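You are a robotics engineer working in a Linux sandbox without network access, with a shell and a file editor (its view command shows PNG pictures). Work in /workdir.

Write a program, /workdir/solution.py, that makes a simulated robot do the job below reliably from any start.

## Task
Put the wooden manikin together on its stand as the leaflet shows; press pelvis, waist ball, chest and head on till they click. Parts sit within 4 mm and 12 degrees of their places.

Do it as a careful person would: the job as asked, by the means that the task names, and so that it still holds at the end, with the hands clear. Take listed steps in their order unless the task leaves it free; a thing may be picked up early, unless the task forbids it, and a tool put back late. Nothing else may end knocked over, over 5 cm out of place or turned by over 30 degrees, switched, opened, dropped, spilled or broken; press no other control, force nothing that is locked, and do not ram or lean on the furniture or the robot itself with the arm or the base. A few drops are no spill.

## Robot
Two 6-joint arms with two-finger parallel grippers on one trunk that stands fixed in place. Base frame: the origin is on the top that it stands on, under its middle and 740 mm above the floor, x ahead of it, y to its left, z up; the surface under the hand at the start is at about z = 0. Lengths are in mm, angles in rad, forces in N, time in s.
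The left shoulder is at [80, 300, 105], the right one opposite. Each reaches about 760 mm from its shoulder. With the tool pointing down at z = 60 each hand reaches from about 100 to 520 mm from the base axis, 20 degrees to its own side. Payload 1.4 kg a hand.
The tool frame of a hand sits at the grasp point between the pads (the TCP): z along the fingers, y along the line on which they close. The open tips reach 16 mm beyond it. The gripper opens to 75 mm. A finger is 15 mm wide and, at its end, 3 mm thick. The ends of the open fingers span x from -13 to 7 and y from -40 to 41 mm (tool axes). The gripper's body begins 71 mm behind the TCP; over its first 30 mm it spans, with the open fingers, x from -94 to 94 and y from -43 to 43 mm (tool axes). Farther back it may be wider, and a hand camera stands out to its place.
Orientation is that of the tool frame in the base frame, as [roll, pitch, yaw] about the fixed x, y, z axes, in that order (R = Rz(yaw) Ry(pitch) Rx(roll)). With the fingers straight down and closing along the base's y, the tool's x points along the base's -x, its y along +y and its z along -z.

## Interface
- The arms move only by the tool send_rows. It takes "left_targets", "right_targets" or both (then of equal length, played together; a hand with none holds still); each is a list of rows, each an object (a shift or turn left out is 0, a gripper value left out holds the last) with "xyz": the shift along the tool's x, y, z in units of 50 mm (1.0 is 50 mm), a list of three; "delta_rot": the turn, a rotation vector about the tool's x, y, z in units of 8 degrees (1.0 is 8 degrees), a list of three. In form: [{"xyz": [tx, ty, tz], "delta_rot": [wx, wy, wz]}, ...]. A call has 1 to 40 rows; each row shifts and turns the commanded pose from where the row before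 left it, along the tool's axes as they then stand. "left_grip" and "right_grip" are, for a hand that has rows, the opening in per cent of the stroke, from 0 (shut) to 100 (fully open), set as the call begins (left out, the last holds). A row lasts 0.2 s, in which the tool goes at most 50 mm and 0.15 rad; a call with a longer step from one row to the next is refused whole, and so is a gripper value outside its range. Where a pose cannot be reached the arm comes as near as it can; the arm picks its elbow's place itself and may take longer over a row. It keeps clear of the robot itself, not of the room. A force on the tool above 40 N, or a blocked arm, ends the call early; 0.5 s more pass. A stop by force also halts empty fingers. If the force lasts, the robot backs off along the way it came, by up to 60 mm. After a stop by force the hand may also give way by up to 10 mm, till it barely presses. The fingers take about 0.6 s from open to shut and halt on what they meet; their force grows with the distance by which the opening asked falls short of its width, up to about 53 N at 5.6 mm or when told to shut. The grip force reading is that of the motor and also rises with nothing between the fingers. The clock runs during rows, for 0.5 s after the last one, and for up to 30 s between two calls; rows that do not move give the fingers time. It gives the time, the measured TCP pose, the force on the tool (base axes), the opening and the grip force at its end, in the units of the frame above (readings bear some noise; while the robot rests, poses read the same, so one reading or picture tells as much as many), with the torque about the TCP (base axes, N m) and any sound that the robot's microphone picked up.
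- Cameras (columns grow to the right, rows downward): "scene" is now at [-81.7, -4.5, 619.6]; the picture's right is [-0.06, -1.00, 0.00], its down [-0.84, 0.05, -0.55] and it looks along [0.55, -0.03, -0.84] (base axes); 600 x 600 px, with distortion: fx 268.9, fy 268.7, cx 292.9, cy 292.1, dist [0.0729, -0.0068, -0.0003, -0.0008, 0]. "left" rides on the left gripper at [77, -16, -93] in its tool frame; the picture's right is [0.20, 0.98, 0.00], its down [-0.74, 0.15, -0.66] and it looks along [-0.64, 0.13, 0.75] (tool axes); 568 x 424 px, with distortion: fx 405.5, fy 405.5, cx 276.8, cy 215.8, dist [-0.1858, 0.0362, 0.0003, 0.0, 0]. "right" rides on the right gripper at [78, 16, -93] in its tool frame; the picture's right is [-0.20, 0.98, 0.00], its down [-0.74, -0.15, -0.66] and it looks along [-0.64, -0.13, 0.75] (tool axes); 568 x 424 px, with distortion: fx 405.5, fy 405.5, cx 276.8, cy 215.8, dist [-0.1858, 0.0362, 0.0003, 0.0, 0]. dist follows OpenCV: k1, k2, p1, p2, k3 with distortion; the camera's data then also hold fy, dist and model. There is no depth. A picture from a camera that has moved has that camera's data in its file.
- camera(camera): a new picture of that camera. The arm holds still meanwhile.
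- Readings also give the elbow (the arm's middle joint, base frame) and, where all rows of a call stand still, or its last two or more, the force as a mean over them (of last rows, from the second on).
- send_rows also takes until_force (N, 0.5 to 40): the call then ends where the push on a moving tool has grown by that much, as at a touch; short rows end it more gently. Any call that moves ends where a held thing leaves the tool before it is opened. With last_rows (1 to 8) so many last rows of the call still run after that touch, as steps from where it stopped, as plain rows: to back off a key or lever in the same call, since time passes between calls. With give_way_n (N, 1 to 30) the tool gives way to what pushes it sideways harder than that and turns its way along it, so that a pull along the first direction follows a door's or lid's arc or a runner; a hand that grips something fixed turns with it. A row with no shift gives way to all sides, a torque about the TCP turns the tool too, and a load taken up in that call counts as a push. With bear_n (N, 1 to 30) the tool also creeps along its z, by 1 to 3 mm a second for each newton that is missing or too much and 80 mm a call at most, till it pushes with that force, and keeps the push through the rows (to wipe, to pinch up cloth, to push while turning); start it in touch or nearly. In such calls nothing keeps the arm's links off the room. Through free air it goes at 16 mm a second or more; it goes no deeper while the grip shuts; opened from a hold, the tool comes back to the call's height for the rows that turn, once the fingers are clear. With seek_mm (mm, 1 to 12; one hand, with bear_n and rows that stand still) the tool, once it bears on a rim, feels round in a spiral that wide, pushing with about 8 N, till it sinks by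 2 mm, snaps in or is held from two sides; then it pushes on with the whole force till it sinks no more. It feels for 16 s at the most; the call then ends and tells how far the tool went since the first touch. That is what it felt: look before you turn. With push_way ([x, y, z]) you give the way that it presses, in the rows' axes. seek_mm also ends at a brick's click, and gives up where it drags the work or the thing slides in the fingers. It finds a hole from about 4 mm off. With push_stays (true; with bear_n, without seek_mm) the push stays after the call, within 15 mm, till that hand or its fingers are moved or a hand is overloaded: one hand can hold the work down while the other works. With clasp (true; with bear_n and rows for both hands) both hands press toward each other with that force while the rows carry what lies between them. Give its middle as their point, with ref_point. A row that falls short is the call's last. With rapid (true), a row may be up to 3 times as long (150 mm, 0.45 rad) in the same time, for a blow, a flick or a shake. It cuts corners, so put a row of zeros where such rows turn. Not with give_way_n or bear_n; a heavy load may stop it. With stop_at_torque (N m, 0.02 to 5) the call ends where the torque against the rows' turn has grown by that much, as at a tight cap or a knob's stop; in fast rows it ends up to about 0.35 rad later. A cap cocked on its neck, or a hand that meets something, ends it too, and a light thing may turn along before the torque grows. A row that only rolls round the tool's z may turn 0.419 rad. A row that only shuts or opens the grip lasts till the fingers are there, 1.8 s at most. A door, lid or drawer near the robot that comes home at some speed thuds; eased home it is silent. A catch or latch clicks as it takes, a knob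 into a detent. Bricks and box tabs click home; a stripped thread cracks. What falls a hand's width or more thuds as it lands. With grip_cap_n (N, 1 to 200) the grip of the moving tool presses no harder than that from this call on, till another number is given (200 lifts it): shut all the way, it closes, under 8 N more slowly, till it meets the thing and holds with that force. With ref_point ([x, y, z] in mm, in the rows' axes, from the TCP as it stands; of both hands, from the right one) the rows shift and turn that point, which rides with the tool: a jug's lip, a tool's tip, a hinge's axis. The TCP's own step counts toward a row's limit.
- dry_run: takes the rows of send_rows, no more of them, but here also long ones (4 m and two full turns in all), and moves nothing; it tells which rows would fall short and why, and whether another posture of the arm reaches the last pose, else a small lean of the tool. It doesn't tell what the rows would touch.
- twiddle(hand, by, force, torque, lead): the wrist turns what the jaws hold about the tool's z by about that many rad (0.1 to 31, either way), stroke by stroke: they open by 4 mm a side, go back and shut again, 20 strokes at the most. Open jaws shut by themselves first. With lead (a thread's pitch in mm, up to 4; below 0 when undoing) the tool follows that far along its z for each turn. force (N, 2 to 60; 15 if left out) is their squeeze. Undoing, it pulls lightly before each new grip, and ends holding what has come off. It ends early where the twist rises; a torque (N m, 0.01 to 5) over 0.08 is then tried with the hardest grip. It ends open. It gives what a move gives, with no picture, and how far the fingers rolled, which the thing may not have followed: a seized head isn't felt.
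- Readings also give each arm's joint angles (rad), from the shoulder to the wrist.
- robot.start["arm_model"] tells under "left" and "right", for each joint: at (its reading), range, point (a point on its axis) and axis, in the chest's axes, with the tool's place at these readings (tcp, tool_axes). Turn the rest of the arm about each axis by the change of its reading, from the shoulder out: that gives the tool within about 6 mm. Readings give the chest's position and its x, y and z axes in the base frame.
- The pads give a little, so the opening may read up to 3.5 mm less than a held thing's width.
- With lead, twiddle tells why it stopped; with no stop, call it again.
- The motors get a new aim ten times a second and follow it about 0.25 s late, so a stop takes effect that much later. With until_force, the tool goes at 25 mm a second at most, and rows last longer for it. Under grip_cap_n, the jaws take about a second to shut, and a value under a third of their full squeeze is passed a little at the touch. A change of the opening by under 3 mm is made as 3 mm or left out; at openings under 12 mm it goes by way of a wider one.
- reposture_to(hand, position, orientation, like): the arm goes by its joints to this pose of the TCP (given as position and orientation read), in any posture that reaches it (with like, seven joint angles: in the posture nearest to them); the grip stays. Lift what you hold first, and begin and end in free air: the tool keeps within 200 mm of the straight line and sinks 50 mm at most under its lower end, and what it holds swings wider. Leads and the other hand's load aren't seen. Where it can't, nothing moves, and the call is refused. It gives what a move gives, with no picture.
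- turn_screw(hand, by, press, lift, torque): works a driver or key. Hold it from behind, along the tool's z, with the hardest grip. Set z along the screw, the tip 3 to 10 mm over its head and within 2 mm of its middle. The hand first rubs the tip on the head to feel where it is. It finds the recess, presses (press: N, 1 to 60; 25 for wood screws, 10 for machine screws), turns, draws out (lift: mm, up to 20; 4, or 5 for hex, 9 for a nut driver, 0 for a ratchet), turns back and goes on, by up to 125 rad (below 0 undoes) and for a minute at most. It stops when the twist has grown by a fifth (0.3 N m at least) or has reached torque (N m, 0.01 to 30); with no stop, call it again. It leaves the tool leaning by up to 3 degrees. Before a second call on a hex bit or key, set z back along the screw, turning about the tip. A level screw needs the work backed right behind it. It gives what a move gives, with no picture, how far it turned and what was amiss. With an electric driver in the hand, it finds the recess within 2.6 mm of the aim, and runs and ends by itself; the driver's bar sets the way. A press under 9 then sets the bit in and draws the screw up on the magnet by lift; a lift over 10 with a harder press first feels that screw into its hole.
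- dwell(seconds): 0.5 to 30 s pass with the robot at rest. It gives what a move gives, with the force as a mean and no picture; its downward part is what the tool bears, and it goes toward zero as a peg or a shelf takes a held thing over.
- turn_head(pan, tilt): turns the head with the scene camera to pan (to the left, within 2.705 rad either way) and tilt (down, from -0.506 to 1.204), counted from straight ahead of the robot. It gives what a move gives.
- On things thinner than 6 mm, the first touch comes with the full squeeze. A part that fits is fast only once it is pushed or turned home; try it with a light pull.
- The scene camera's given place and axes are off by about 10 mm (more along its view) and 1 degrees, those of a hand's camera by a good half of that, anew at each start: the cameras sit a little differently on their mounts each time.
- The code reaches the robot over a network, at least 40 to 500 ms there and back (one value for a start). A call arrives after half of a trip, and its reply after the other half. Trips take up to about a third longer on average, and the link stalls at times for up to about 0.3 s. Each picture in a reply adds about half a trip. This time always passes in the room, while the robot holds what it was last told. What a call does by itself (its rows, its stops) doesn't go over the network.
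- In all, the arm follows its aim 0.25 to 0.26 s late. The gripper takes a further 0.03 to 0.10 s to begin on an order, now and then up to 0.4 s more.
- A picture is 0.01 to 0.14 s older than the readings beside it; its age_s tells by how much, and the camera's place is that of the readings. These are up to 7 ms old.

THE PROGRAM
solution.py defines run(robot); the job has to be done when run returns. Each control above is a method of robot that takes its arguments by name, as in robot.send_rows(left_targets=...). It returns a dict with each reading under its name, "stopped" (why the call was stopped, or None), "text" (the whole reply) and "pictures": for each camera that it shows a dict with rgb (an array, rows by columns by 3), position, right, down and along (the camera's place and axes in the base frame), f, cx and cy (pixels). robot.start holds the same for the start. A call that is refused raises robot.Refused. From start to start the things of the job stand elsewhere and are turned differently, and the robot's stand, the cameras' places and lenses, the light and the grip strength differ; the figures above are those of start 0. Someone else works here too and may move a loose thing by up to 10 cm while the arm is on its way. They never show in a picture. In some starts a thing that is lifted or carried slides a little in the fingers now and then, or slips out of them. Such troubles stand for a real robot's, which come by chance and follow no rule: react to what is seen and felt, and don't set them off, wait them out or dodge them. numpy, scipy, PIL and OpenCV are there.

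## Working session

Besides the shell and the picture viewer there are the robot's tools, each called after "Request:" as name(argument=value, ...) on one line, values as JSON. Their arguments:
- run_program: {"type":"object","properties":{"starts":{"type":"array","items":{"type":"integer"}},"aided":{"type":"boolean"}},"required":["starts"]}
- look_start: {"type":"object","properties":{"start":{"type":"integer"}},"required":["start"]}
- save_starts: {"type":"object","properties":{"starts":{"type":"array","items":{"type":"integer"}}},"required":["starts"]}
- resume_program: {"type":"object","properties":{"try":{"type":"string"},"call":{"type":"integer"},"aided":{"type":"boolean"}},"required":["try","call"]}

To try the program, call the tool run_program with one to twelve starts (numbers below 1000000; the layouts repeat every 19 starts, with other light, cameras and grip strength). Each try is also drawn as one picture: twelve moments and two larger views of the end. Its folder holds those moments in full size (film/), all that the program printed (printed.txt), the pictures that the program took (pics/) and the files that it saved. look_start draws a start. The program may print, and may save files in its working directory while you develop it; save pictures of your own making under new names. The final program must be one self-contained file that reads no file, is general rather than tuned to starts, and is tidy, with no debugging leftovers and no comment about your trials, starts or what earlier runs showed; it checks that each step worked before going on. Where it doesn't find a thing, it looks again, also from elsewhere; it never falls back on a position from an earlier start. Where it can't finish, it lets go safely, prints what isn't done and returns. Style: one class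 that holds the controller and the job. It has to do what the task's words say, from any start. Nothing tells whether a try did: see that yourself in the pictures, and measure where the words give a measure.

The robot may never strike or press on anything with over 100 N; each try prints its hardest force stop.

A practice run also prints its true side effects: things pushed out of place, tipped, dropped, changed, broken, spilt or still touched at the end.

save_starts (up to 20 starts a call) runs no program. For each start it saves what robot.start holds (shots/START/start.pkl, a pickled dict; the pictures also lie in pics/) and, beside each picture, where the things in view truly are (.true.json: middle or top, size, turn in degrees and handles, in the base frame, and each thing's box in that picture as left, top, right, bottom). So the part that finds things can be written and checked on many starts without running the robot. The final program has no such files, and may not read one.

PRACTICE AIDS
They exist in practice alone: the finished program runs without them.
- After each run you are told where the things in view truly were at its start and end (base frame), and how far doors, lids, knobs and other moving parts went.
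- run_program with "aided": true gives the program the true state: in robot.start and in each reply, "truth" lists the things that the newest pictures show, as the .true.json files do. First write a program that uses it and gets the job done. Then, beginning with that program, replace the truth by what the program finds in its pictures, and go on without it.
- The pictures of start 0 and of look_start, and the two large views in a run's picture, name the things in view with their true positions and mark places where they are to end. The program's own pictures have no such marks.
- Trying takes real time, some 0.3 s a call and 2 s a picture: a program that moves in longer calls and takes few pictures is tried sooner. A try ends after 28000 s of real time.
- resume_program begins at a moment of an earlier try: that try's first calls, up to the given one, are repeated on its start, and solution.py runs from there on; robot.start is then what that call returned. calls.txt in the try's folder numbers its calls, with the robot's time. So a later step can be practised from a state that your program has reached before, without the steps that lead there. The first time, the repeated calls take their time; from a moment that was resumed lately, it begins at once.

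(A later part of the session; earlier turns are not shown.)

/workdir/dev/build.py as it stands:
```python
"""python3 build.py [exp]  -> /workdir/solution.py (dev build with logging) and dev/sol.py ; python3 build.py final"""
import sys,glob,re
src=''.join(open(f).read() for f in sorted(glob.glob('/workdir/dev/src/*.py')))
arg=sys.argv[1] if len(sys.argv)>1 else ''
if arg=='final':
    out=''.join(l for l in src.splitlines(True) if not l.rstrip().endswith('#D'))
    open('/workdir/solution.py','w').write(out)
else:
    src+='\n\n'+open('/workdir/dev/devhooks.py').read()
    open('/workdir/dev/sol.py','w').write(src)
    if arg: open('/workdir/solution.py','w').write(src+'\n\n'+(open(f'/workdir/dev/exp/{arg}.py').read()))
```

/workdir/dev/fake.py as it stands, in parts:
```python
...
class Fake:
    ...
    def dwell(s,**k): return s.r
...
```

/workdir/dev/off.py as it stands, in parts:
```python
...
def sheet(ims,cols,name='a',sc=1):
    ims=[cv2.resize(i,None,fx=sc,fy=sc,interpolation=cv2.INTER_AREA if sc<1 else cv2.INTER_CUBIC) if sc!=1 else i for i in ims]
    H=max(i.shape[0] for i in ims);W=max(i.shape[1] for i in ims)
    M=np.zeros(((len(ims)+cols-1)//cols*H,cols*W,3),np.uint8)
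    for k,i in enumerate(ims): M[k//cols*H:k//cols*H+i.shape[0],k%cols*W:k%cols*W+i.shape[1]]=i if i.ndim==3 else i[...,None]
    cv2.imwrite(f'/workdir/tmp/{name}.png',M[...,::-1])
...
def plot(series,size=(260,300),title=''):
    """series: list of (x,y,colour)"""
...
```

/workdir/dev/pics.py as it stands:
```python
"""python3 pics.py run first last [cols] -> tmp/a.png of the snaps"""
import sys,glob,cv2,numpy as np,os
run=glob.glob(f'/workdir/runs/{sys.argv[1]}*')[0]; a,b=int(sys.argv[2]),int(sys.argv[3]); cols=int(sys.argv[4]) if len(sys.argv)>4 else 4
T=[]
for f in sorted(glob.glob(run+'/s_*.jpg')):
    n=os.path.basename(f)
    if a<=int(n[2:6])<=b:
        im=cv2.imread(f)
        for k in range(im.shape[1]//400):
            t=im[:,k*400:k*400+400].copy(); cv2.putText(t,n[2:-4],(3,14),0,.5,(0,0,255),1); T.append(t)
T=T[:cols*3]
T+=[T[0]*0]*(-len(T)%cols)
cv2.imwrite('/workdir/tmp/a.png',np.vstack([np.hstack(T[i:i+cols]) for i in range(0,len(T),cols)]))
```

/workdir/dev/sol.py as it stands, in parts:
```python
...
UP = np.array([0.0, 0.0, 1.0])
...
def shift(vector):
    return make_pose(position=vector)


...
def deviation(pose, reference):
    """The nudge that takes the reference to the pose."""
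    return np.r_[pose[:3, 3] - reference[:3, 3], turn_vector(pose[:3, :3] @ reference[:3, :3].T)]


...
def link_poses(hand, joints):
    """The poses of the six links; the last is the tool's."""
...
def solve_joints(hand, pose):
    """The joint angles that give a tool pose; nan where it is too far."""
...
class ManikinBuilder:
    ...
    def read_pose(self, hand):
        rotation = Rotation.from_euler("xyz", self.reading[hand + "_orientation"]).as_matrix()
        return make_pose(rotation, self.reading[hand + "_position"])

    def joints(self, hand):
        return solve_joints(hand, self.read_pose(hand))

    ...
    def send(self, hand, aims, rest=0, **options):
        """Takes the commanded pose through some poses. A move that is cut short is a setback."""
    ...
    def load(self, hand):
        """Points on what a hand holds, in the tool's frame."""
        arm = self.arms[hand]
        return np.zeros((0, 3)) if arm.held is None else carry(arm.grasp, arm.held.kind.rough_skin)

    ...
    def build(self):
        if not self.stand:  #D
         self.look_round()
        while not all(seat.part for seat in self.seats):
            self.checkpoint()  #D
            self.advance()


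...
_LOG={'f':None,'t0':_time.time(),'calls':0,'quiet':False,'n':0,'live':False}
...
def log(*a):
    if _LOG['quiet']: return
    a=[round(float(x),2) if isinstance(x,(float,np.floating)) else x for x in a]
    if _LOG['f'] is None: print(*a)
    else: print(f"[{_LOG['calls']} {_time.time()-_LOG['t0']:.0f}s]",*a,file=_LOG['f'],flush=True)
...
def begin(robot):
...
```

```bash
cd /workdir/dev; cut -c1-200 ../runs/014_start0/log.txt | head -120; python3 pics.py 014 60 100 4
```

```text
[56 0s] resumed /workdir/runs/012_start0/ck_0056.pkl 112.4 112.4 [([306.3, 414.2, 247.0], [306.2, 414.2, 246.9]), ([306.1, -414.5, 248.5], [306.2, -414.4, 248.4])]
[56 0s] CHECKPOINT 56 112.4
[56 8s] PLAN foot left 3.15 [223.91 201.92   9.63] [301.88 150.64   9.  ] [-8. -0. 20.] [-0.  0. -1.]
[57 13s]   mv l 1 {'left_grip': 100.0} at [310.6 409.2 255.1] lag [ 0.6 -0.3 -2.2] F [1.2, -1.3, -0.4] gap 75.0 0.1  
[58 16s]   mv l 18  at [227.5 209.6  69.9] lag [-0.5  0.7  0.1] F [-0.2, 0.3, 0.4] gap 75.0 0.0  
[59 17s] close look foot [ 0.36  0.45  0.7   0.25 -0.43 -1.28] 0.66
[60 18s]   mv l 1 {'left_grip': np.float64(44.8)} at [226.  210.2  68.1] lag [-2.   1.2 -1.6] F [-1.9, -0.3, -0.1] gap 33.2 0.1  
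[61 19s]   mv l 2  at [228.1 208.4  51.4] lag [ 0.1 -0.9  0.9] F [3.3, -1.1, 2.3] gap 33.2 0.2  
[62 20s]   mv l 5  at [227.8 209.   30.8] lag [-0.1 -0.3  0.3] F [-1.0, -0.7, 3.3] gap 33.2 0.1  
[63 22s]   mv l 1 {'left_grip': 0.0, 'grip_cap_n': 30.0} at [226.9 209.6  30.1] lag [-0.9  0.6 -0.3] F [3.0, -1.6, 2.5] gap 18.5 31.2  
[64 25s]   mv l 8  at [226.9 209.6  58. ] lag [-0.8  0.7 -2.4] F [0.7, -1.7, -0.6] gap 18.5 31.1  
[65 26s] in hand [ 0.47 -0.65 -0.43 -0.77 -0.35  0.81] 0.57
[65 26s] CHECKPOINT 65 133.1
[65 30s] placing costs [inf inf inf inf] 1.15
[66 43s]   mv l 31  at [301.7 144.   61.1] lag [0.4 0.8 1.7] F [0.3, 0.5, 1.5] gap 18.5 30.7  
[67 44s] in hand [ 0.58 -0.52  0.12 -0.41 -0.81  0.37] 0.62
[68 46s]   mv l 6  at [301.4 144.7  35.4] lag [0.7 1.6 1.2] F [-0.6, 1.3, -0.1] gap 18.5 31.3  
[69 47s]   mv l 2  at [300.6 144.6  33.5] lag [0.4 2.3 0.4] F [-0.1, 0.8, -0.4] gap 18.5 31.3  
[70 48s]   mv l 2  at [300.1 143.7  33. ] lag [-0.   2.7 -0.6] F [0.4, 0.0, -0.1] gap 18.5 31.1  
[71 51s]   mv l 6  at [301.9 141.7  29.8] lag [1.8 0.8 5.2] F [1.9, -0.4, 3.4] gap 18.5 31.3  
[72 53s]   mv l 1  at [301.5 142.3  29.8] lag [-0.6  0.2  0.9] F [-3.3, 1.5, 0.9] gap 18.5 30.8  
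[73 54s]   mv l 1 {'left_grip': 36.0} at [301.6 142.2  29.9] lag [-0.4  0.3  1. ] F [0.0, 0.4, 0.6] gap 27.5 0.1  
[74 56s]   mv l 8  at [301.6 141.5  65.9] lag [-0.6 -0.5 -3.8] F [1.4, 0.0, -1.4] gap 27.5 0.0  
[75 57s] put down [ 0.6  -0.8   0.76 -0.62  0.25 -1.17] 0.68
[75 57s] CHECKPOINT 75 153.8
[75 57s] PLAN foot left 1.15 [302.47 149.83   9.76] [333.62 -29.9   26.78] [ 0.    6.47 33.7 ] [-0.   -0.81 -0.59]
[76 58s]   mv l 1 {'left_grip': 100.0} at [301.3 141.5  67.6] lag [-0.9 -0.6 -2.2] F [0.0, 0.3, -0.5] gap 75.0 0.0  
[77 62s]   mv l 25  at [264.4 159.2  67.7] lag [-0.4  0.9  0.7] F [-0.5, 0.2, 1.0] gap 75.0 0.0  
[78 63s] close look foot [-0.21  0.95  0.07  0.48  0.26 -1.22] 0.56
[79 65s]   mv l 1 {'left_grip': np.float64(25.9)} at [265.1 160.8  66.3] lag [ 0.2  2.6 -0.8] F [0.8, -4.0, 1.9] gap 19.0 0.0  
[80 66s]   mv l 2  at [281.1 157.5  57.5] lag [0.6 2.1 1.9] F [-2.2, -1.4, 1.3] gap 19.0 0.1  
[81 67s]   mv l 5  at [295.9 152.5  45.6] lag [-0.2  0.7  1.9] F [-0.7, -0.7, 0.2] gap 19.0 0.1  
[82 70s]   mv l 1 {'left_grip': 0.0, 'grip_cap_n': 30.0} at [295.7 152.3  44.3] lag [-0.4  0.4  0.6] F [0.2, 0.1, -0.1] gap 3.8 32.5  
[83 72s]   mv l 8  at [294.7 153.1  70. ] lag [-1.4  1.2 -3.6] F [-0.4, 0.0, -1.5] gap 3.8 33.3  
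[84 73s] in hand [ 0.17 -0.2  -0.12 -0.05  0.99 -0.32] 0.65
[84 73s] CHECKPOINT 84 170.8
[84 73s] placing costs [0.26  inf] 0.26
[85 74s]   mv r 1 {'right_grip': 100.0} at [ 296.  -419.2  237.9] lag [ 0.6  0.  -0.7] F [1.0, 0.8, -1.7] gap 75.0 0.0  
[85 75s] watch 50 [2.61 2.62 2.77] [(array([ 0.93,  0.32, -0.2 ]), np.float64(228.0))] [ 0.12 -0.97 -0.22]
[86 80s]   mv l 18  at [333.8 -23.5  83.5] lag [ 0.6 -0.9  1.3] F [5.4, -3.2, 0.6] gap 3.8 32.9  
[87 86s]   mv r 21  at [229.2 -87.6  93.3] lag [-1.5 -0.7  3.8] F [-0.4, -0.7, 1.4] gap 75.0 0.2  
[89 88s]     obs stand [ 0.01  0.32  0.04  0.09 -0.06 -0.37] 0.62 466
[89 88s]     obs foot [-0.45  0.5  -0.56 -0.8   0.33  0.01] 0.66 159
[89 88s]     views [ 0.15  0.19 -0.28  0.16 -0.2   0.07] [ 0.01 -0.57  0.34 -0.15  0.17 -0.08]
[89 88s]   miss [  1.01   1.42 -11.14   0.52  -0.25  -0.57]
[90 90s]   mv l 3  at [333.1 -23.5  72.8] lag [-0.4 -0.2  0.4] F [-0.5, -0.2, -0.8] gap 3.8 33.1  
[91 91s]   mv l 2  at [334.1 -22.9  71.7] lag [-0.2 -0.1 -0.5] F [-2.1, -0.1, -0.3] gap 3.8 32.9  
[93 92s]     obs stand [ 0.05  0.18  0.03 -0.01  0.03 -0.41] 0.62 398
[93 92s]     obs foot [-0.26  0.25  0.12  0.22  0.06  0.7 ] 0.56 157
[93 92s]     views [-0.06  0.24 -0.23  0.15 -0.12  0.05] [ 0.12 -0.45  0.08 -0.14  0.1  -0.05]
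[93 92s]   miss [ 0.54 -0.02  0.68 -0.34 -0.18 -0.93]
[94 96s]   mv l 7  at [337.4 -25.8  69.6] lag [ 3.1 -3.1  7.3] F [0.3, -0.3, 2.7] gap 3.8 33.1  
[94 96s]   height 7.86
[96 98s]     obs stand [ 0.25  0.23 -0.07  0.03 -0.03 -0.35] 0.61 400
[96 98s]     obs foot [-0.22  0.07  0.21 -0.22  0.66 -0.2 ] 0.6 155
[96 98s]     views [-0.4   0.08  0.07  0.1  -0.12  0.02] [ 0.32 -0.25  0.06 -0.12  0.11 -0.05]
[97 103s]   mv l 7  at [333.7 -23.1  68.9] lag [-1.1 -0.7 -5.2] F [0.7, -0.3, -1.9] gap 3.8 32.6  
[99 104s]     obs stand [-0.27 -0.24  0.01 -0.06  0.    0.04] 0.62 396
[99 104s]     obs foot [ 0.21  0.19 -0.19  1.02 -0.33  0.08] 0.56 159
[99 104s]     views [ 0.04  0.52 -0.    0.17 -0.09 -0.01] [ 0.06 -0.44  0.03 -0.17  0.08 -0.05]
[99 104s]   miss [ 1.15 -0.05  3.38 -1.05 -0.58 -1.13]
[100 105s]   mv l 3  at [334.  -23.3  69.4] lag [-0.9 -0.9 -2.3] F [1.4, -0.4, 1.3] gap 3.8 33.5  
[101 106s]   mv l 2  at [333.6 -22.8  69.2] lag [-1.7 -1.  -4.7] F [0.6, -1.5, -1.7] gap 3.8 33.2  
[102 107s]   mv l 2  at [334.6 -20.9  70.9] lag [-1.6  0.7 -5.3] F [-0.8, 0.1, -1.1] gap 3.8 32.7  
[103 108s]   mv l 2  at [335.5 -21.7  72.4] lag [-0.6  1.1 -4.8] F [1.5, -1.3, -0.3] gap 3.8 32.7  
[105 110s]     obs stand [ 0.11  0.17  0.02  0.03  0.01 -0.19] 0.6 410
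[105 110s]     obs foot [-0.11 -0.21  0.04 -0.57 -0.35 -0.15] 0.6 156
[105 110s]     views [-0.21  0.26 -0.12  0.14 -0.1   0.02] [ 0.18 -0.29  0.05 -0.14  0.09 -0.05]
[105 110s]   miss [-0.69 -0.33 -0.28  0.72  0.38  0.04]
[106 111s]   mv l 2  at [335.1 -21.   72.9] lag [-0.8  2.4 -4.2] F [-1.4, 0.0, -4.0] gap 3.8 33.7  
[107 112s]   mv l 2  at [336.  -22.4  75. ] lag [-0.6  1.6 -1.5] F [-4.1, 2.7, -2.0] gap 3.8 32.5  
[108 113s]   mv l 2  at [335.9 -21.8  74.2] lag [-0.2  2.1 -0.1] F [-0.8, 0.1, -0.8] gap 3.8 32.6  
[109 115s]   mv l 2  at [334.9 -23.4  73. ] lag [-0.6  0.9  0.3] F [-1.1, 1.1, 0.1] gap 3.8 32.7  
[111 116s]     obs stand [-0.1  -0.08  0.04  0.03  0.01 -0.14] 0.6 409
[111 116s]     obs foot [ 0.38  0.2   0.03 -0.76  0.08  0.21] 0.52 157
[111 116s]     views [-0.14  0.36 -0.26  0.13 -0.13  0.02] [ 0.07 -0.38  0.12 -0.11  0.11 -0.06]
[111 116s]   miss [-0.21  0.59 -0.81  0.68 -0.03 -0.1 ]
[112 120s]   mv l 7  at [337.1 -26.3  69.9] lag [ 1.8 -2.   7.1] F [0.5, 0.3, 2.5] gap 3.8 33.1  
[112 120s]   height 8.24
[114 122s]     obs stand [-0.03  0.06 -0.06 -0.05  0.01 -0.11] 0.61 397
[114 122s]     obs foot [ 0.02 -0.04 -0.08  0.31  0.24 -0.1 ] 0.58 156
[114 122s]     views [-0.06  0.27  0.02  0.16 -0.15  0.02] [ 0.07 -0.29  0.18 -0.16  0.13 -0.05]
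[115 126s]   mv l 7  at [333.6 -23.5  70.1] lag [-1.7  1.  -4.4] F [0.1, 1.3, -1.8] gap 3.8 32.7  
[117 128s]     obs stand [ 0.1  -0.04  0.08  0.01 -0.02  0.03] 0.62 398
[117 128s]     obs foot [-0.42  0.35 -0.27  1.07 -0.21  0.64] 0.57 160
[117 128s]     views [-0.05  0.28 -0.28  0.16 -0.11 -0.02] [ 0.13 -0.38  0.14 -0.14  0.1  -0.04]
[117 128s]   miss [ 1.84  0.09  2.47 -1.15 -0.57 -0.54]
[118 129s]   mv l 2  at [334.2 -25.   71.5] lag [-0.5 -0.3 -0.6] F [-0.4, -0.5, 1.4] gap 3.8 32.5  
[119 130s]   mv l 2  at [335.6 -23.6  71.6] lag [ 0.  -0.6 -1.4] F [-0.5, -0.3, 0.4] gap 3.8 32.7  
[120 131s]   mv l 2  at [334.6 -23.   70.4] lag [-0.7 -0.8 -3.2] F [1.5, -1.9, -0.3] gap 3.8 32.5  
[121 132s]   mv l 2  at [333.7 -22.4  71.1] lag [-2.1 -0.5 -4.2] F [7.2, -3.4, -0.9] gap 3.8 32.6  
[123 133s]     obs stand [-0.17 -0.19 -0.06 -0.04 -0.01  0.  ] 0.61 400
[123 133s]     obs foot [ 1.19  0.26  0.52 -0.34 -0.2  -0.06] 0.62 156
[123 133s]     views [-0.28  0.48 -0.11  0.2  -0.1  -0.02] [-0.04 -0.45  0.09 -0.19  0.09 -0.06]
[123 134s]   miss [ 0.3  -0.81  0.84  0.29 -0.    0.45]
[124 135s]   mv l 2  at [334.6 -22.2  71.3] lag [-1.1  0.7 -4.6] F [-0.2, 0.0, -0.7] gap 3.8 33.1  
[125 136s]   mv l 2  at [335.  -22.   71.8] lag [-0.5  1.5 -4.7] F [1.3, -0.4, -1.0] gap 3.8 32.9  
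[126 137s]   mv l 2  at [335.2 -22.4  72.2] lag [ 0.2  1.8 -4.5] F [1.8, -0.6, -0.8] gap 3.8 33.2  
[127 137s]   mv l 2  at [333.7 -23.2  72. ] lag [-0.6  1.4 -4.4] F [0.4, 1.5, -0.8] gap 3.8 32.3  
[129 139s]     obs stand [0.14 0.21 0.01 0.02 0.01 0.19] 0.61 408
[129 139s]     obs foot [-0.71 -0.44 -0.27 -0.09  0.12 -0.07] 0.62 159
[129 139s]     views [ 0.05  0.36  0.05  0.14 -0.09 -0.03] [ 0.11 -0.34  0.02 -0.15  0.08 -0.04]
[129 139s]   miss [ 1.14  0.62  0.17  0.24 -0.29  0.17]
[130 140s]   mv l 2  at [334.2 -23.4  72.9] lag [-0.8  0.7 -3.9] F [-0.1, 0.6, -0.8] gap 3.8 32.3  
[131 141s]   mv l 2  at [334.3 -23.1  72.9] lag [-0.9  0.6 -3.4] F [0.0, -1.2, 0.3] gap 3.8 32.7  
[132 142s]   mv l 2  at [334.4 -23.2  73. ] lag [-1.1  0.1 -2.7] F [0.1, 0.4, 0.1] gap 3.8 32.8  
[133 143s]   mv l 2  at [334.8 -22.8  71.9] lag [-1.   0.1 -3.3] F [-0.4, 0.5, -0.3] gap 3.8 32.6  
[135 144s]     obs stand [-0.02 -0.11  0.   -0.01  0.01 -0.11] 0.61 399
[135 144s]     obs foot [-0.26  0.14  0.06  0.62 -0.08  0.25] 0.53 158
[135 144s]     views [ 0.    0.42 -0.1   0.17 -0.11  0.01] [ 0.1  -0.4   0.08 -0.17  0.1  -0.05]
[135 144s]   miss [-0.   -0.35  0.27 -0.84  0.26 -0.49]
[136 147s]   mv l 7  at [336.4 -24.6  69.6] lag [ 0.7 -1.7  4.2] F [-0.2, 0.6, 2.0] gap 3.8 33.3  
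[136 147s]   height 7.93
[138 149s]     obs stand [ 0.1   0.25 -0.02  0.01  0.01 -0.15] 0.61 395
[138 149s]     obs foot [-0.03 -0.08  0.19 -0.17 -0.07 -0.02] 0.55 156
[138 149s]     views [-0.32  0.11 -0.12  0.17 -0.13 -0.01] [ 0.26 -0.24  0.11 -0.17  0.11 -0.03]
[139 152s]   mv l 7  at [334.6 -23.4  71.4] lag [-1.2 -0.5 -5.8] F [-0.2, -0.6, -2.3] gap 3.8 33.1  
[141 154s]     obs stand [-0.05 -0.03  0.08 -0.04 -0.    0.13] 0.61 399
[141 154s]     obs foot [-0.02 -0.01 -0.34 -0.29  0.08  0.01] 0.56 158
[141 154s]     views [-0.11  0.27 -0.21  0.22 -0.1  -0.04] [ 0.14 -0.25  0.1  -0.19  0.08 -0.03]
```

View /workdir/tmp/a.png

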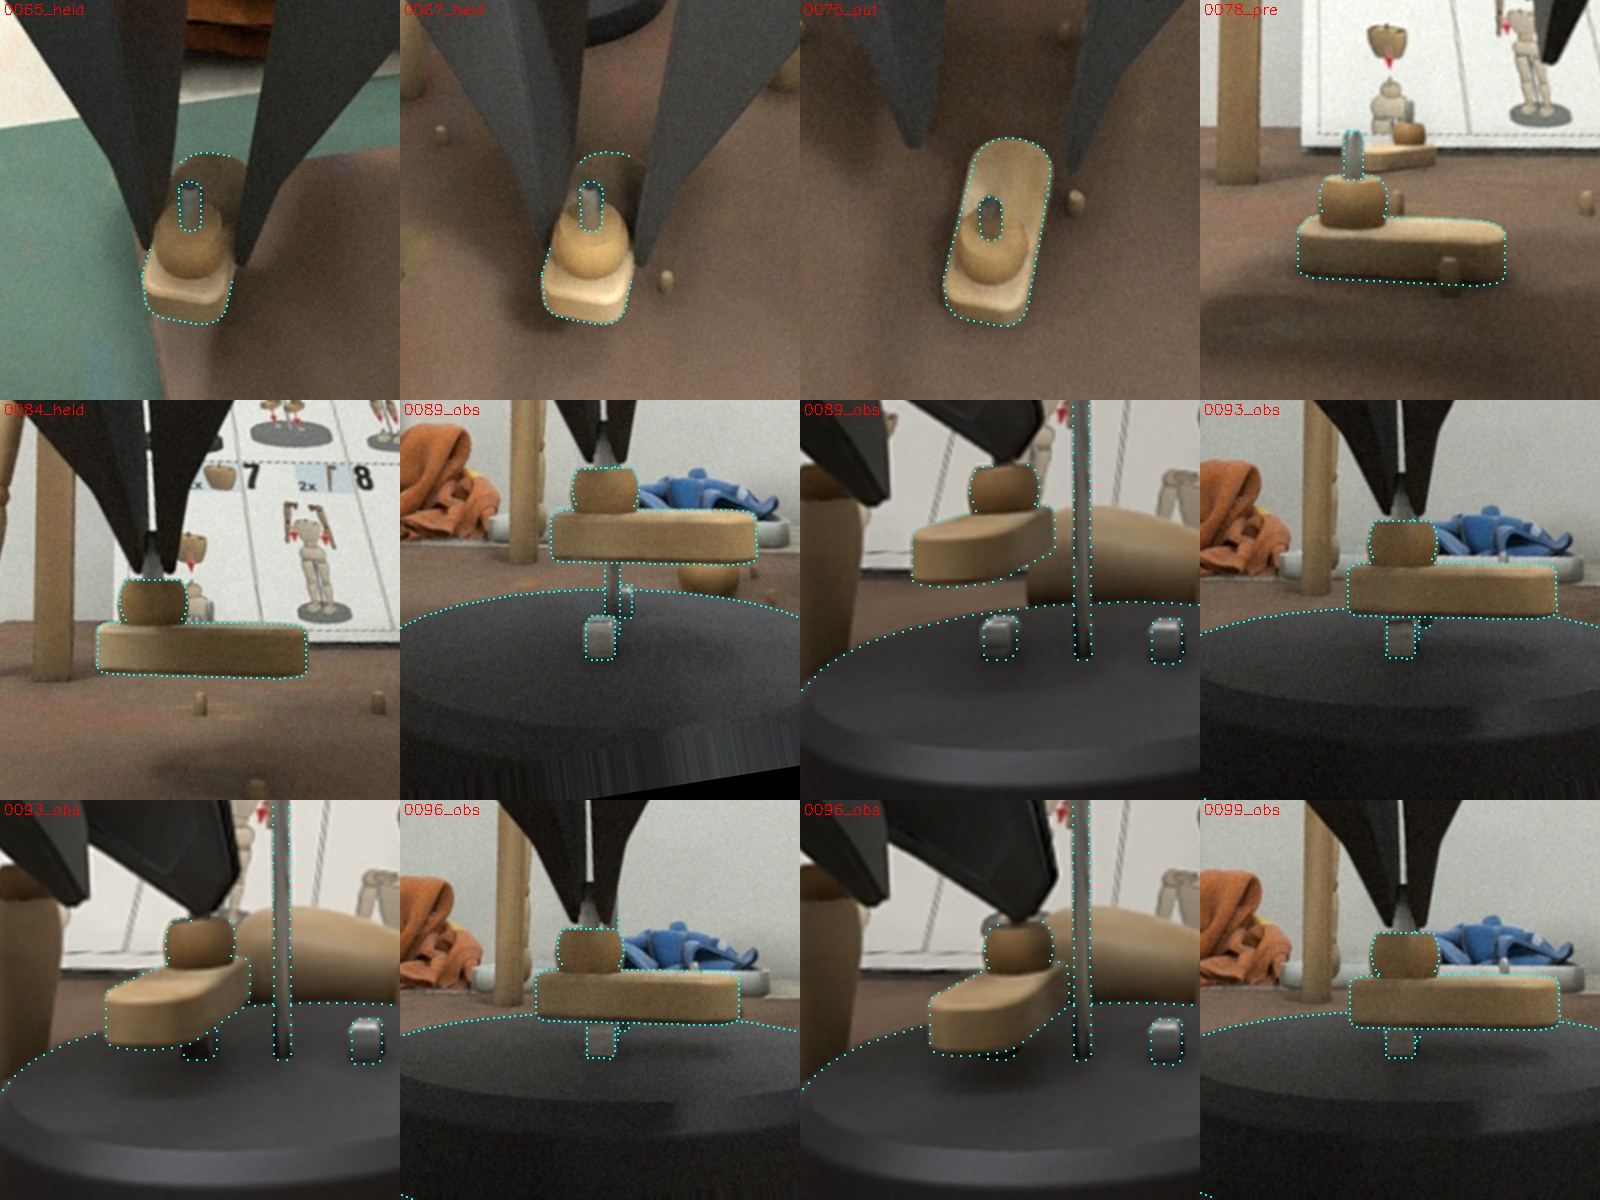

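```bash
cd /workdir/dev; cat > exp/j1.py <<'E'
def _ins(self,hand,seat):
    arm=self.arms[hand]; rec=[]
    def go(q,tag,rest=0):
        self.send(hand,[link_poses(hand,q)[-1]],rest); rec.append((tag,q.copy(),self.joints(hand),self.reading['t'],self.reading[hand+'_force']))
    q0=solve_joints(hand,arm.aim); P=arm.aim
    _LOG['quiet']=True
    for k in list(range(1,13))+list(range(11,-9,-1))+list(range(-7,9)):
        go(solve_joints(hand,shift(UP*k)@P),'z')
    q1=solve_joints(hand,arm.aim)
    for k in [1,2,3,4,5,6,7,8,7,6,5,4,3,2,1,0,-1,-2,-3,-4,-5,-6,-7,-8,-7,-6,-5,-4,-3,-2,-1,0,0,0,0,0]:
        go(q1+k*np.array([0.0012,-0.0012,0.0012,0.003,0.003,0.004]),'all')
    _pk.dump(rec,open('rec.pkl','wb')); raise Exception('done')
ManikinBuilder.insert=_ins
def run(robot):
    b=begin(robot)
    try: b.build()
    except Exception: log(_tb.format_exc()); print(_tb.format_exc()[-100:])
E
python3 build.py j1; echo /workdir/runs/014_start0/ck_0084.pkl > resume.txt; sed -n '82,86p' ../runs/014_start0/calls.txt; tail -2 ../runs/014_start0/calls.txt; tail -12 ../runs/014_start0/log.txt | cut -c1-150
```

```text
82 168.6 s send_rows
83 170.8 s send_rows
84 170.9 s camera
85 171.8 s send_rows
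86 176.8 s send_rows
179 250.6 s camera
180 252.7 s send_rows
    self.advance()
    ~~~~~~~~~~~~^^
  File "solution.py", line 1567, in advance
    return self.fit_part(hand, seats[found[0]], found[1])
           ~~~~~~~~~~~~~^^^^^^^^^^^^^^^^^^^^^^^^^^^^^^^^^
  File "solution.py", line 1534, in fit_part
    self.insert(hand, seat)
    ~~~~~~~~~~~^^^^^^^^^^^^
  File "solution.py", line 1491, in insert
    raise Setback(f"the {seat.name} does not go on")
RuntimeError: the left foot does not go on
```

Request:
resume_program(try="014_start0", call=84)

```text
start 0: the program ran to its end; ended at 249 s after 87 calls; force stops 0; side effects: mk foot0 is still touched; picture: runs/015_start0/film.png
truly, at the start (base frame, mm): manikin foot middle [224.0, 218.0, 25.0], turned 157.0 degrees; manikin shin middle [381.0, 49.0, 44.0], turned -43.0 degrees; manikin thigh middle [231.0, 35.0, 46.0], turned -99.0 degrees; manikin foot middle [468.0, 127.0, 25.0], turned -140.0 degrees; manikin shin middle [215.0, 95.0, 44.0], turned -165.0 degrees; manikin thigh middle [221.0, -139.0, 46.0], turned 63.0 degrees; manikin arm middle [425.0, 211.0, 88.0], turned 90.0 degrees; manikin arm middle [425.0, -281.0, 88.0], turned -90.0 degrees; manikin pelvis middle [148.0, -69.0, 21.0], turned -13.0 degrees; manikin waist ball middle [307.0, -177.0, 26.0], turned -152.0 degrees; manikin chest middle [440.0, -23.0, 27.0], turned 173.0 degrees; manikin head middle [196.0, -292.0, 17.0], turned -118.0 degrees; folded orange t-shirt middle [335.0, 432.0, 31.0], turned -89.0 degrees; folded orange t-shirt middle [343.0, 437.0, 10.0], turned -91.0 degrees; blue towel middle [329.0, -541.0, 27.0], its own corners [[376.0, -579.0, 7.0], [429.0, -474.0, 9.0], [271.0, -449.0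, 7.0], [244.0, -633.0, 50.0]], 24% lying open; white tray middle [370.0, -540.0, 13.0], turned -90.0 degrees
truly, at the end (base frame, mm): manikin foot middle [324.0, -19.0, 68.0], turned -88.0 degrees; manikin shin middle [381.0, 49.0, 44.0], turned -43.0 degrees; manikin thigh middle [231.0, 35.0, 46.0], turned -99.0 degrees; manikin foot middle [468.0, 127.0, 25.0], turned -140.0 degrees; manikin shin middle [215.0, 95.0, 44.0], turned -165.0 degrees; manikin thigh middle [221.0, -139.0, 46.0], turned 63.0 degrees; manikin arm middle [425.0, 211.0, 88.0], turned 90.0 degrees; manikin arm middle [425.0, -281.0, 88.0], turned -90.0 degrees; manikin pelvis middle [148.0, -69.0, 21.0], turned -13.0 degrees; manikin chest middle [440.0, -23.0, 27.0], turned 173.0 degrees; manikin head middle [196.0, -292.0, 17.0], turned -118.0 degrees; manikin stand middle [335.0, -40.0, 94.0], turned -90.0 degrees; manikin kit board middle [460.0, -40.0, 72.0], turned -90.0 degrees; manikin leaflet middle [607.0, -40.0, 142.0], turned -90.0 degrees; folded orange t-shirt middle [335.0, 432.0, 31.0], turned -89.0 degrees
e Exception('done')
                                        ^^^^^^^^^^^^^^^^^^^^^^^
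Exception: done
```

```bash
cd /workdir/dev; export OMP_NUM_THREADS=1 OPENBLAS_NUM_THREADS=1; cat > t15.py <<'E'
from off import *
rec=pickle.load(open(glob.glob(f'/workdir/runs/{sys.argv[1]}*/rec.pkl')[0],'rb'))
ims=[]
for tag in ('z','all'):
    R=[r for r in rec if r[0]==tag]; C=np.array([r[1] for r in R]); Q=np.array([r[2] for r in R]); n=np.arange(len(R))
    for j in range(6): ims.append(plot([(n,(C[:,j]-C[0,j])*1e3,'r'),(n,(Q[:,j]-C[0,j])*1e3,'b')],(260,260),f'{tag} j{j}'))
    Pc=link_poses('left',C)[-1][:,:3,3];Pq=link_poses('left',Q)[-1][:,:3,3]
    for j in range(3): ims.append(plot([(n,Pc[:,j]-Pc[0,j],'r'),(n,Pq[:,j]-Pc[0,j],'b')],(260,260),'xyz'[j]))
    F=np.array([r[4] for r in R])
    for j in range(3): ims.append(plot([(n,F[:,j],'k')],(260,260),'F'+'xyz'[j]))
    print(np.degrees(C[0]))
sheet(ims,6)
E
python3 t15.py 015
```

```text
[ 35.51  10.44 115.4   15.44  47.75 -39.42]
[ 35.58   9.81 114.44  17.21  47.92 -39.19]
```

View /workdir/tmp/a.png

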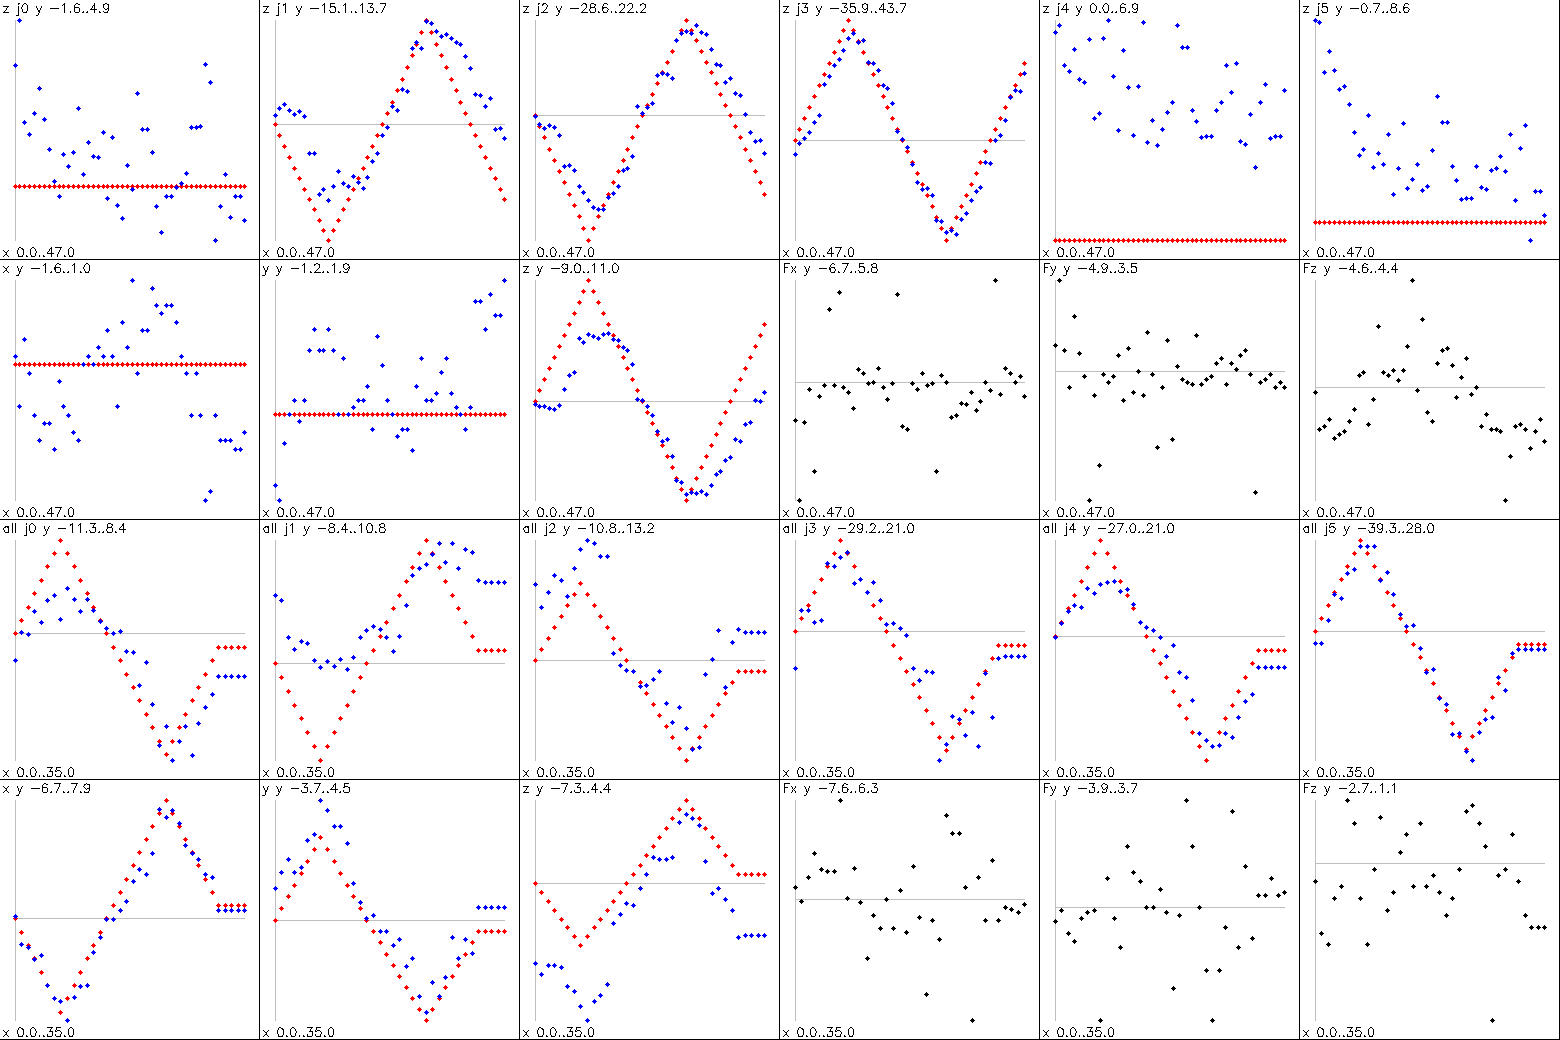

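```bash
cd /workdir/dev; cat > exp/j2.py <<'E'
def _ins(self,hand,seat):
    arm=self.arms[hand]; rec=[]; P=arm.aim
    def go(zs,tag,rest=0,**o):
        self.send(hand,[shift(UP*z)@P for z in zs],rest,**o); rec.append((tag,arm.aim.copy(),self.read_pose(hand),self.reading['t'],self.reading[hand+'_force']))
    _LOG['quiet']=True
    for k in range(12): go([0.01*(k%2)],'tiny')
    for k in range(12): go([0.3*(k%2)],'0.3')
    for k in range(12): go([1*(k%2)],'1')
    for k in range(12): go([1*(k%2)],'1rest',6)
    for k in range(12): go(np.linspace(1-k%2,k%2,9)[1:],'slow')
    for k in range(12): go([1*(k%2)],'until',until_force=30)
    for k in range(6):
        go([1*(k%2)],'dwell')
        for _ in range(2): self.reading=self.robot.dwell(seconds=0.5); rec.append(('dwell',arm.aim.copy(),self.read_pose(hand),self.reading['t'],self.reading[hand+'_force']))
    _pk.dump(rec,open('rec.pkl','wb')); print(self.reading['text']); raise Exception('done')
ManikinBuilder.insert=_ins
def run(robot):
    b=begin(robot)
    try: b.build()
    except Exception: log(_tb.format_exc())
E
python3 build.py j2
cat > t16.py <<'E'
from off import *
rec=pickle.load(open(glob.glob(f'/workdir/runs/{sys.argv[1]}*/rec.pkl')[0],'rb'))
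for tag in dict.fromkeys(r[0] for r in rec):
    R=[r for r in rec if r[0]==tag]; D=np.array([deviation(r[2],r[1]) for r in R]); F=np.array([r[4] for r in R])
    print(tag,'dt',np.diff([r[3] for r in R]).mean().round(2))
    for j in range(3): print('  ','xyz'[j],' '.join(f'{x:5.1f}' for x in D[:,j]),' | F',' '.join(f'{x:4.1f}' for x in F[:,j]))
E
```

```text
(no output)
```

Request:
resume_program(try="014_start0", call=84)

```text
start 0: the program ran to its end; ended at 288 s after 93 calls; force stops 0; side effects: mk foot0 is still touched; picture: runs/016_start0/film.png
truly, at the start (base frame, mm): manikin foot middle [224.0, 218.0, 25.0], turned 157.0 degrees; manikin shin middle [381.0, 49.0, 44.0], turned -43.0 degrees; manikin thigh middle [231.0, 35.0, 46.0], turned -99.0 degrees; manikin foot middle [468.0, 127.0, 25.0], turned -140.0 degrees; manikin shin middle [215.0, 95.0, 44.0], turned -165.0 degrees; manikin thigh middle [221.0, -139.0, 46.0], turned 63.0 degrees; manikin arm middle [425.0, 211.0, 88.0], turned 90.0 degrees; manikin arm middle [425.0, -281.0, 88.0], turned -90.0 degrees; manikin pelvis middle [148.0, -69.0, 21.0], turned -13.0 degrees; manikin waist ball middle [307.0, -177.0, 26.0], turned -152.0 degrees; manikin chest middle [440.0, -23.0, 27.0], turned 173.0 degrees; manikin head middle [196.0, -292.0, 17.0], turned -118.0 degrees; folded orange t-shirt middle [335.0, 432.0, 31.0], turned -89.0 degrees; folded orange t-shirt middle [343.0, 437.0, 10.0], turned -91.0 degrees; blue towel middle [329.0, -541.0, 27.0], its own corners [[376.0, -579.0, 7.0], [429.0, -474.0, 9.0], [271.0, -449.0, 7.0], [244.0, -633.0, 50.0]], 24% lying open; white tray middle [370.0, -540.0, 13.0], turned -90.0 degrees
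truly, at the end (base frame, mm): manikin foot middle [324.0, -21.0, 62.0], turned -87.0 degrees; manikin shin middle [381.0, 49.0, 44.0], turned -43.0 degrees; manikin thigh middle [231.0, 35.0, 46.0], turned -99.0 degrees; manikin foot middle [468.0, 127.0, 25.0], turned -140.0 degrees; manikin shin middle [215.0, 95.0, 44.0], turned -165.0 degrees; manikin thigh middle [221.0, -139.0, 46.0], turned 63.0 degrees; manikin arm middle [425.0, 211.0, 88.0], turned 90.0 degrees; manikin arm middle [425.0, -281.0, 88.0], turned -90.0 degrees; manikin pelvis middle [148.0, -69.0, 21.0], turned -13.0 degrees; manikin chest middle [440.0, -23.0, 27.0], turned 173.0 degrees; manikin head middle [196.0, -292.0, 17.0], turned -118.0 degrees; manikin stand middle [335.0, -40.0, 94.0], turned -90.0 degrees; manikin kit board middle [460.0, -40.0, 72.0], turned -90.0 degrees; manikin leaflet middle [607.0, -40.0, 142.0], turned -90.0 degrees; folded orange t-shirt middle [335.0, 432.0, 31.0], turned -89.0 degrees
t: 288.1
left_position: [341.3, -12.0, 78.2]
left_orientation: [-3.126, 0.952, 1.575]
left_force: [-0.2, 0.5, -0.2]
left_mean force: [-0.57, 0.09, 0.04]
left_moment: [-0.01, 0.01, 0.05]
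left_finger_gap: 3.8
left_grip_force: 32.8
left_joint angles: [0.62, 0.185, 0.0, 2.016, 0.267, 0.836, -0.689]
left_elbow: [115.9, 260.0, 365.1]
right_position: [222.0, -74.0, 94.7]
right_orientation: [-2.885, 0.925, -2.656]
right_force: [0.6, -0.3, 0.9]
right_mean force: [-0.05, 0.08, 0.87]
right_moment: [-0.03, 0.03, 0.02]
right_finger_gap: 75.0
right_grip_force: 0.0
right_joint angles: [1.335, -0.297, 0.0, 2.372, 0.564, 2.414, 0.747]
right_elbow: [46.9, -356.1, 356.7]
chest position: [-0.1, -0.2, 105.0]
chest axes: [[1.0, 0.0, 0.0], [0.0, 1.0, 0.0], [0.0, 0.0, 1.0]]
head pan, tilt: [-0.058, 0.993]
```

```bash
cd /workdir/dev; export OMP_NUM_THREADS=1 OPENBLAS_NUM_THREADS=1; python3 t16.py 016
```

```text
tiny dt 0.79
   x  -0.2  -0.2  -0.2  -0.2  -0.2  -0.2  -0.2  -0.2  -0.2  -0.2  -0.2  -0.2  | F -0.6  0.1 -0.2  0.1 -0.1 -0.3 -0.4 -0.9  0.5 -0.2  0.1  0.0
   y  -0.9  -0.9  -0.9  -0.9  -0.9  -0.9  -0.9  -0.9  -0.9  -0.9  -0.9  -0.9  | F  0.2 -1.3 -1.0 -0.4  0.1 -0.3 -0.1  0.5  0.1  0.1 -0.7  0.1
   z   1.1   1.1   1.1   1.1   1.1   1.1   1.1   1.1   1.1   1.1   1.1   1.1  | F  1.2  1.4  1.2  1.2  1.1  1.5  1.0  0.3  1.2  0.4  0.6  1.6
0.3 dt 0.78
   x  -0.2  -0.2   0.3   0.4  -0.8   0.0  -0.2   0.1   0.4   0.3   0.2   0.2  | F -0.5 -1.3 -0.6 -2.3  3.5 -0.5 -0.1 -3.1  0.7  0.5  1.1  0.2
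   y  -0.9  -0.8  -0.2  -0.5  -1.0  -0.2  -0.4  -0.1   0.1  -0.0  -0.2  -0.2  | F -0.7 -0.4 -0.9  1.8 -1.3 -0.4 -0.4  1.1 -1.0 -0.4 -1.3 -0.8
   z   1.1   0.6   1.0  -0.0  -0.5  -1.0  -0.8  -1.1  -0.7  -1.1  -0.8  -1.0  | F  0.3  0.8  2.0 -1.5  1.2 -0.1 -0.1  0.6 -0.2 -0.5  0.0  0.7
1 dt 0.79
   x   0.2   0.1   0.1   0.2   0.2   0.3   0.5   0.5   0.5   0.0  -0.1   0.0  | F  0.9 -0.3  0.6  0.7 -1.9 -0.6  0.0  0.8  0.6 -1.3  0.5  0.4
   y  -0.2  -0.3  -0.4  -0.2  -0.2   0.1   0.2   0.2   0.2   0.3   0.2   0.7  | F  0.1  0.0  0.1 -0.5  0.7 -0.3 -0.6 -0.5 -1.2  0.2 -0.2 -1.1
   z  -0.7  -1.7  -0.8  -1.6  -1.0  -1.8  -0.9  -1.9  -0.9  -2.0  -1.1  -2.1  | F  0.4 -0.1  0.3  0.3 -0.1 -0.5  0.1  0.8 -0.3 -1.2  0.6 -0.5
1rest dt 1.98
   x  -0.7  -0.8  -0.7  -0.8  -0.7  -0.7   0.0  -0.2  -0.2  -0.5  -0.3  -0.3  | F  0.2 -1.1 -0.9  0.8  1.3  0.3  0.3  0.3  1.5  0.2 -0.1  0.5
   y  -0.2   0.1  -0.1  -0.0  -0.0   0.1   0.9   1.0   0.9   0.8   0.8   0.8  | F  0.6  0.7  0.8 -0.3 -0.9 -1.4  0.9  0.0  0.2 -0.5 -0.4 -0.3
   z  -1.2  -2.3  -1.2  -2.2  -1.2  -2.2  -1.3  -2.4  -1.4  -2.4  -1.4  -2.4  | F  0.1 -0.7  0.0  0.1 -0.2 -0.5 -0.5 -0.1 -0.5  0.3  1.1 -0.1
slow dt 2.2
   x  -0.9   0.0   0.3  -0.6  -0.7  -0.5  -0.7  -0.4  -0.6  -0.1  -0.2  -0.2  | F -0.5 -0.3  0.2  0.8  1.2 -1.0  0.5 -1.3 -1.0  0.3 -0.3  1.3
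   y   0.3   0.2   0.3   0.5   0.3   0.8   0.2   0.5   0.2   0.7  -0.0   0.3  | F  0.7  0.3 -0.1 -0.6 -0.9 -0.3  0.1 -0.4  0.3 -0.2  0.0 -0.4
   z  -1.3  -1.9  -0.9  -2.6  -1.8  -2.8  -1.5  -2.5  -1.5  -2.5  -1.3  -2.3  | F  0.0  0.0  0.1 -0.6 -0.1 -0.7 -0.1  1.0  0.6 -0.8  0.2  0.1
until dt 0.79
   x   0.1  -0.7   0.3  -0.6   0.3   0.4   0.7   0.3   0.4   0.3   0.4   0.3  | F -0.8 -1.4  0.1  6.2  0.9 -0.4  6.7 -0.2  0.9  0.1 -0.5 -0.2
   y   0.6  -0.7  -0.1  -0.6  -0.0   0.2   1.1   0.7   0.7   0.7   0.6   0.7  | F  0.8  0.8 -0.5 -2.0 -1.4  0.0 -4.1 -0.1 -1.1 -0.1 -0.3 -0.2
   z  -1.3  -1.3  -0.4  -1.4  -0.5  -1.4  -0.7  -2.0  -1.0  -1.9  -1.0  -1.9  | F  0.0 -4.4 -0.4 -1.0  0.8 -1.8  0.8  0.0  0.1 -0.2  0.1  0.4
dwell dt 0.99
   x   0.4   0.4   0.4   0.3   0.3   0.3   0.4   0.4   0.4   0.3   0.3   0.3   0.4   0.4   0.4   0.1   0.4   0.4  | F  1.0  0.0  0.5  0.2 -1.0  0.1 -0.3  0.4  0.7  0.8  0.1 -0.5  0.3  0.9  0.8 -0.5 -0.5 -0.2
   y   0.6   0.6   0.6   0.7   0.7   0.7   0.6   0.6   0.6   0.7   0.7   0.7   0.7   0.6   0.6  -0.0   0.3   0.3  | F -0.3 -0.8 -1.0 -0.7 -0.6 -0.2  0.2  0.2 -0.9 -1.1 -0.6 -0.4  0.0 -0.6 -0.3 -0.1  0.1  0.5
   z  -1.0  -0.9  -0.9  -1.9  -1.9  -1.9  -1.0  -0.9  -0.9  -1.8  -1.9  -1.9  -1.0  -0.9  -0.9  -1.9  -1.9  -1.9  | F  0.6 -0.6  0.2 -0.4  0.1  0.4  0.5  0.1  1.2  0.7 -0.3 -0.2  0.0  0.8  0.1 -0.2  0.4 -0.2
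```

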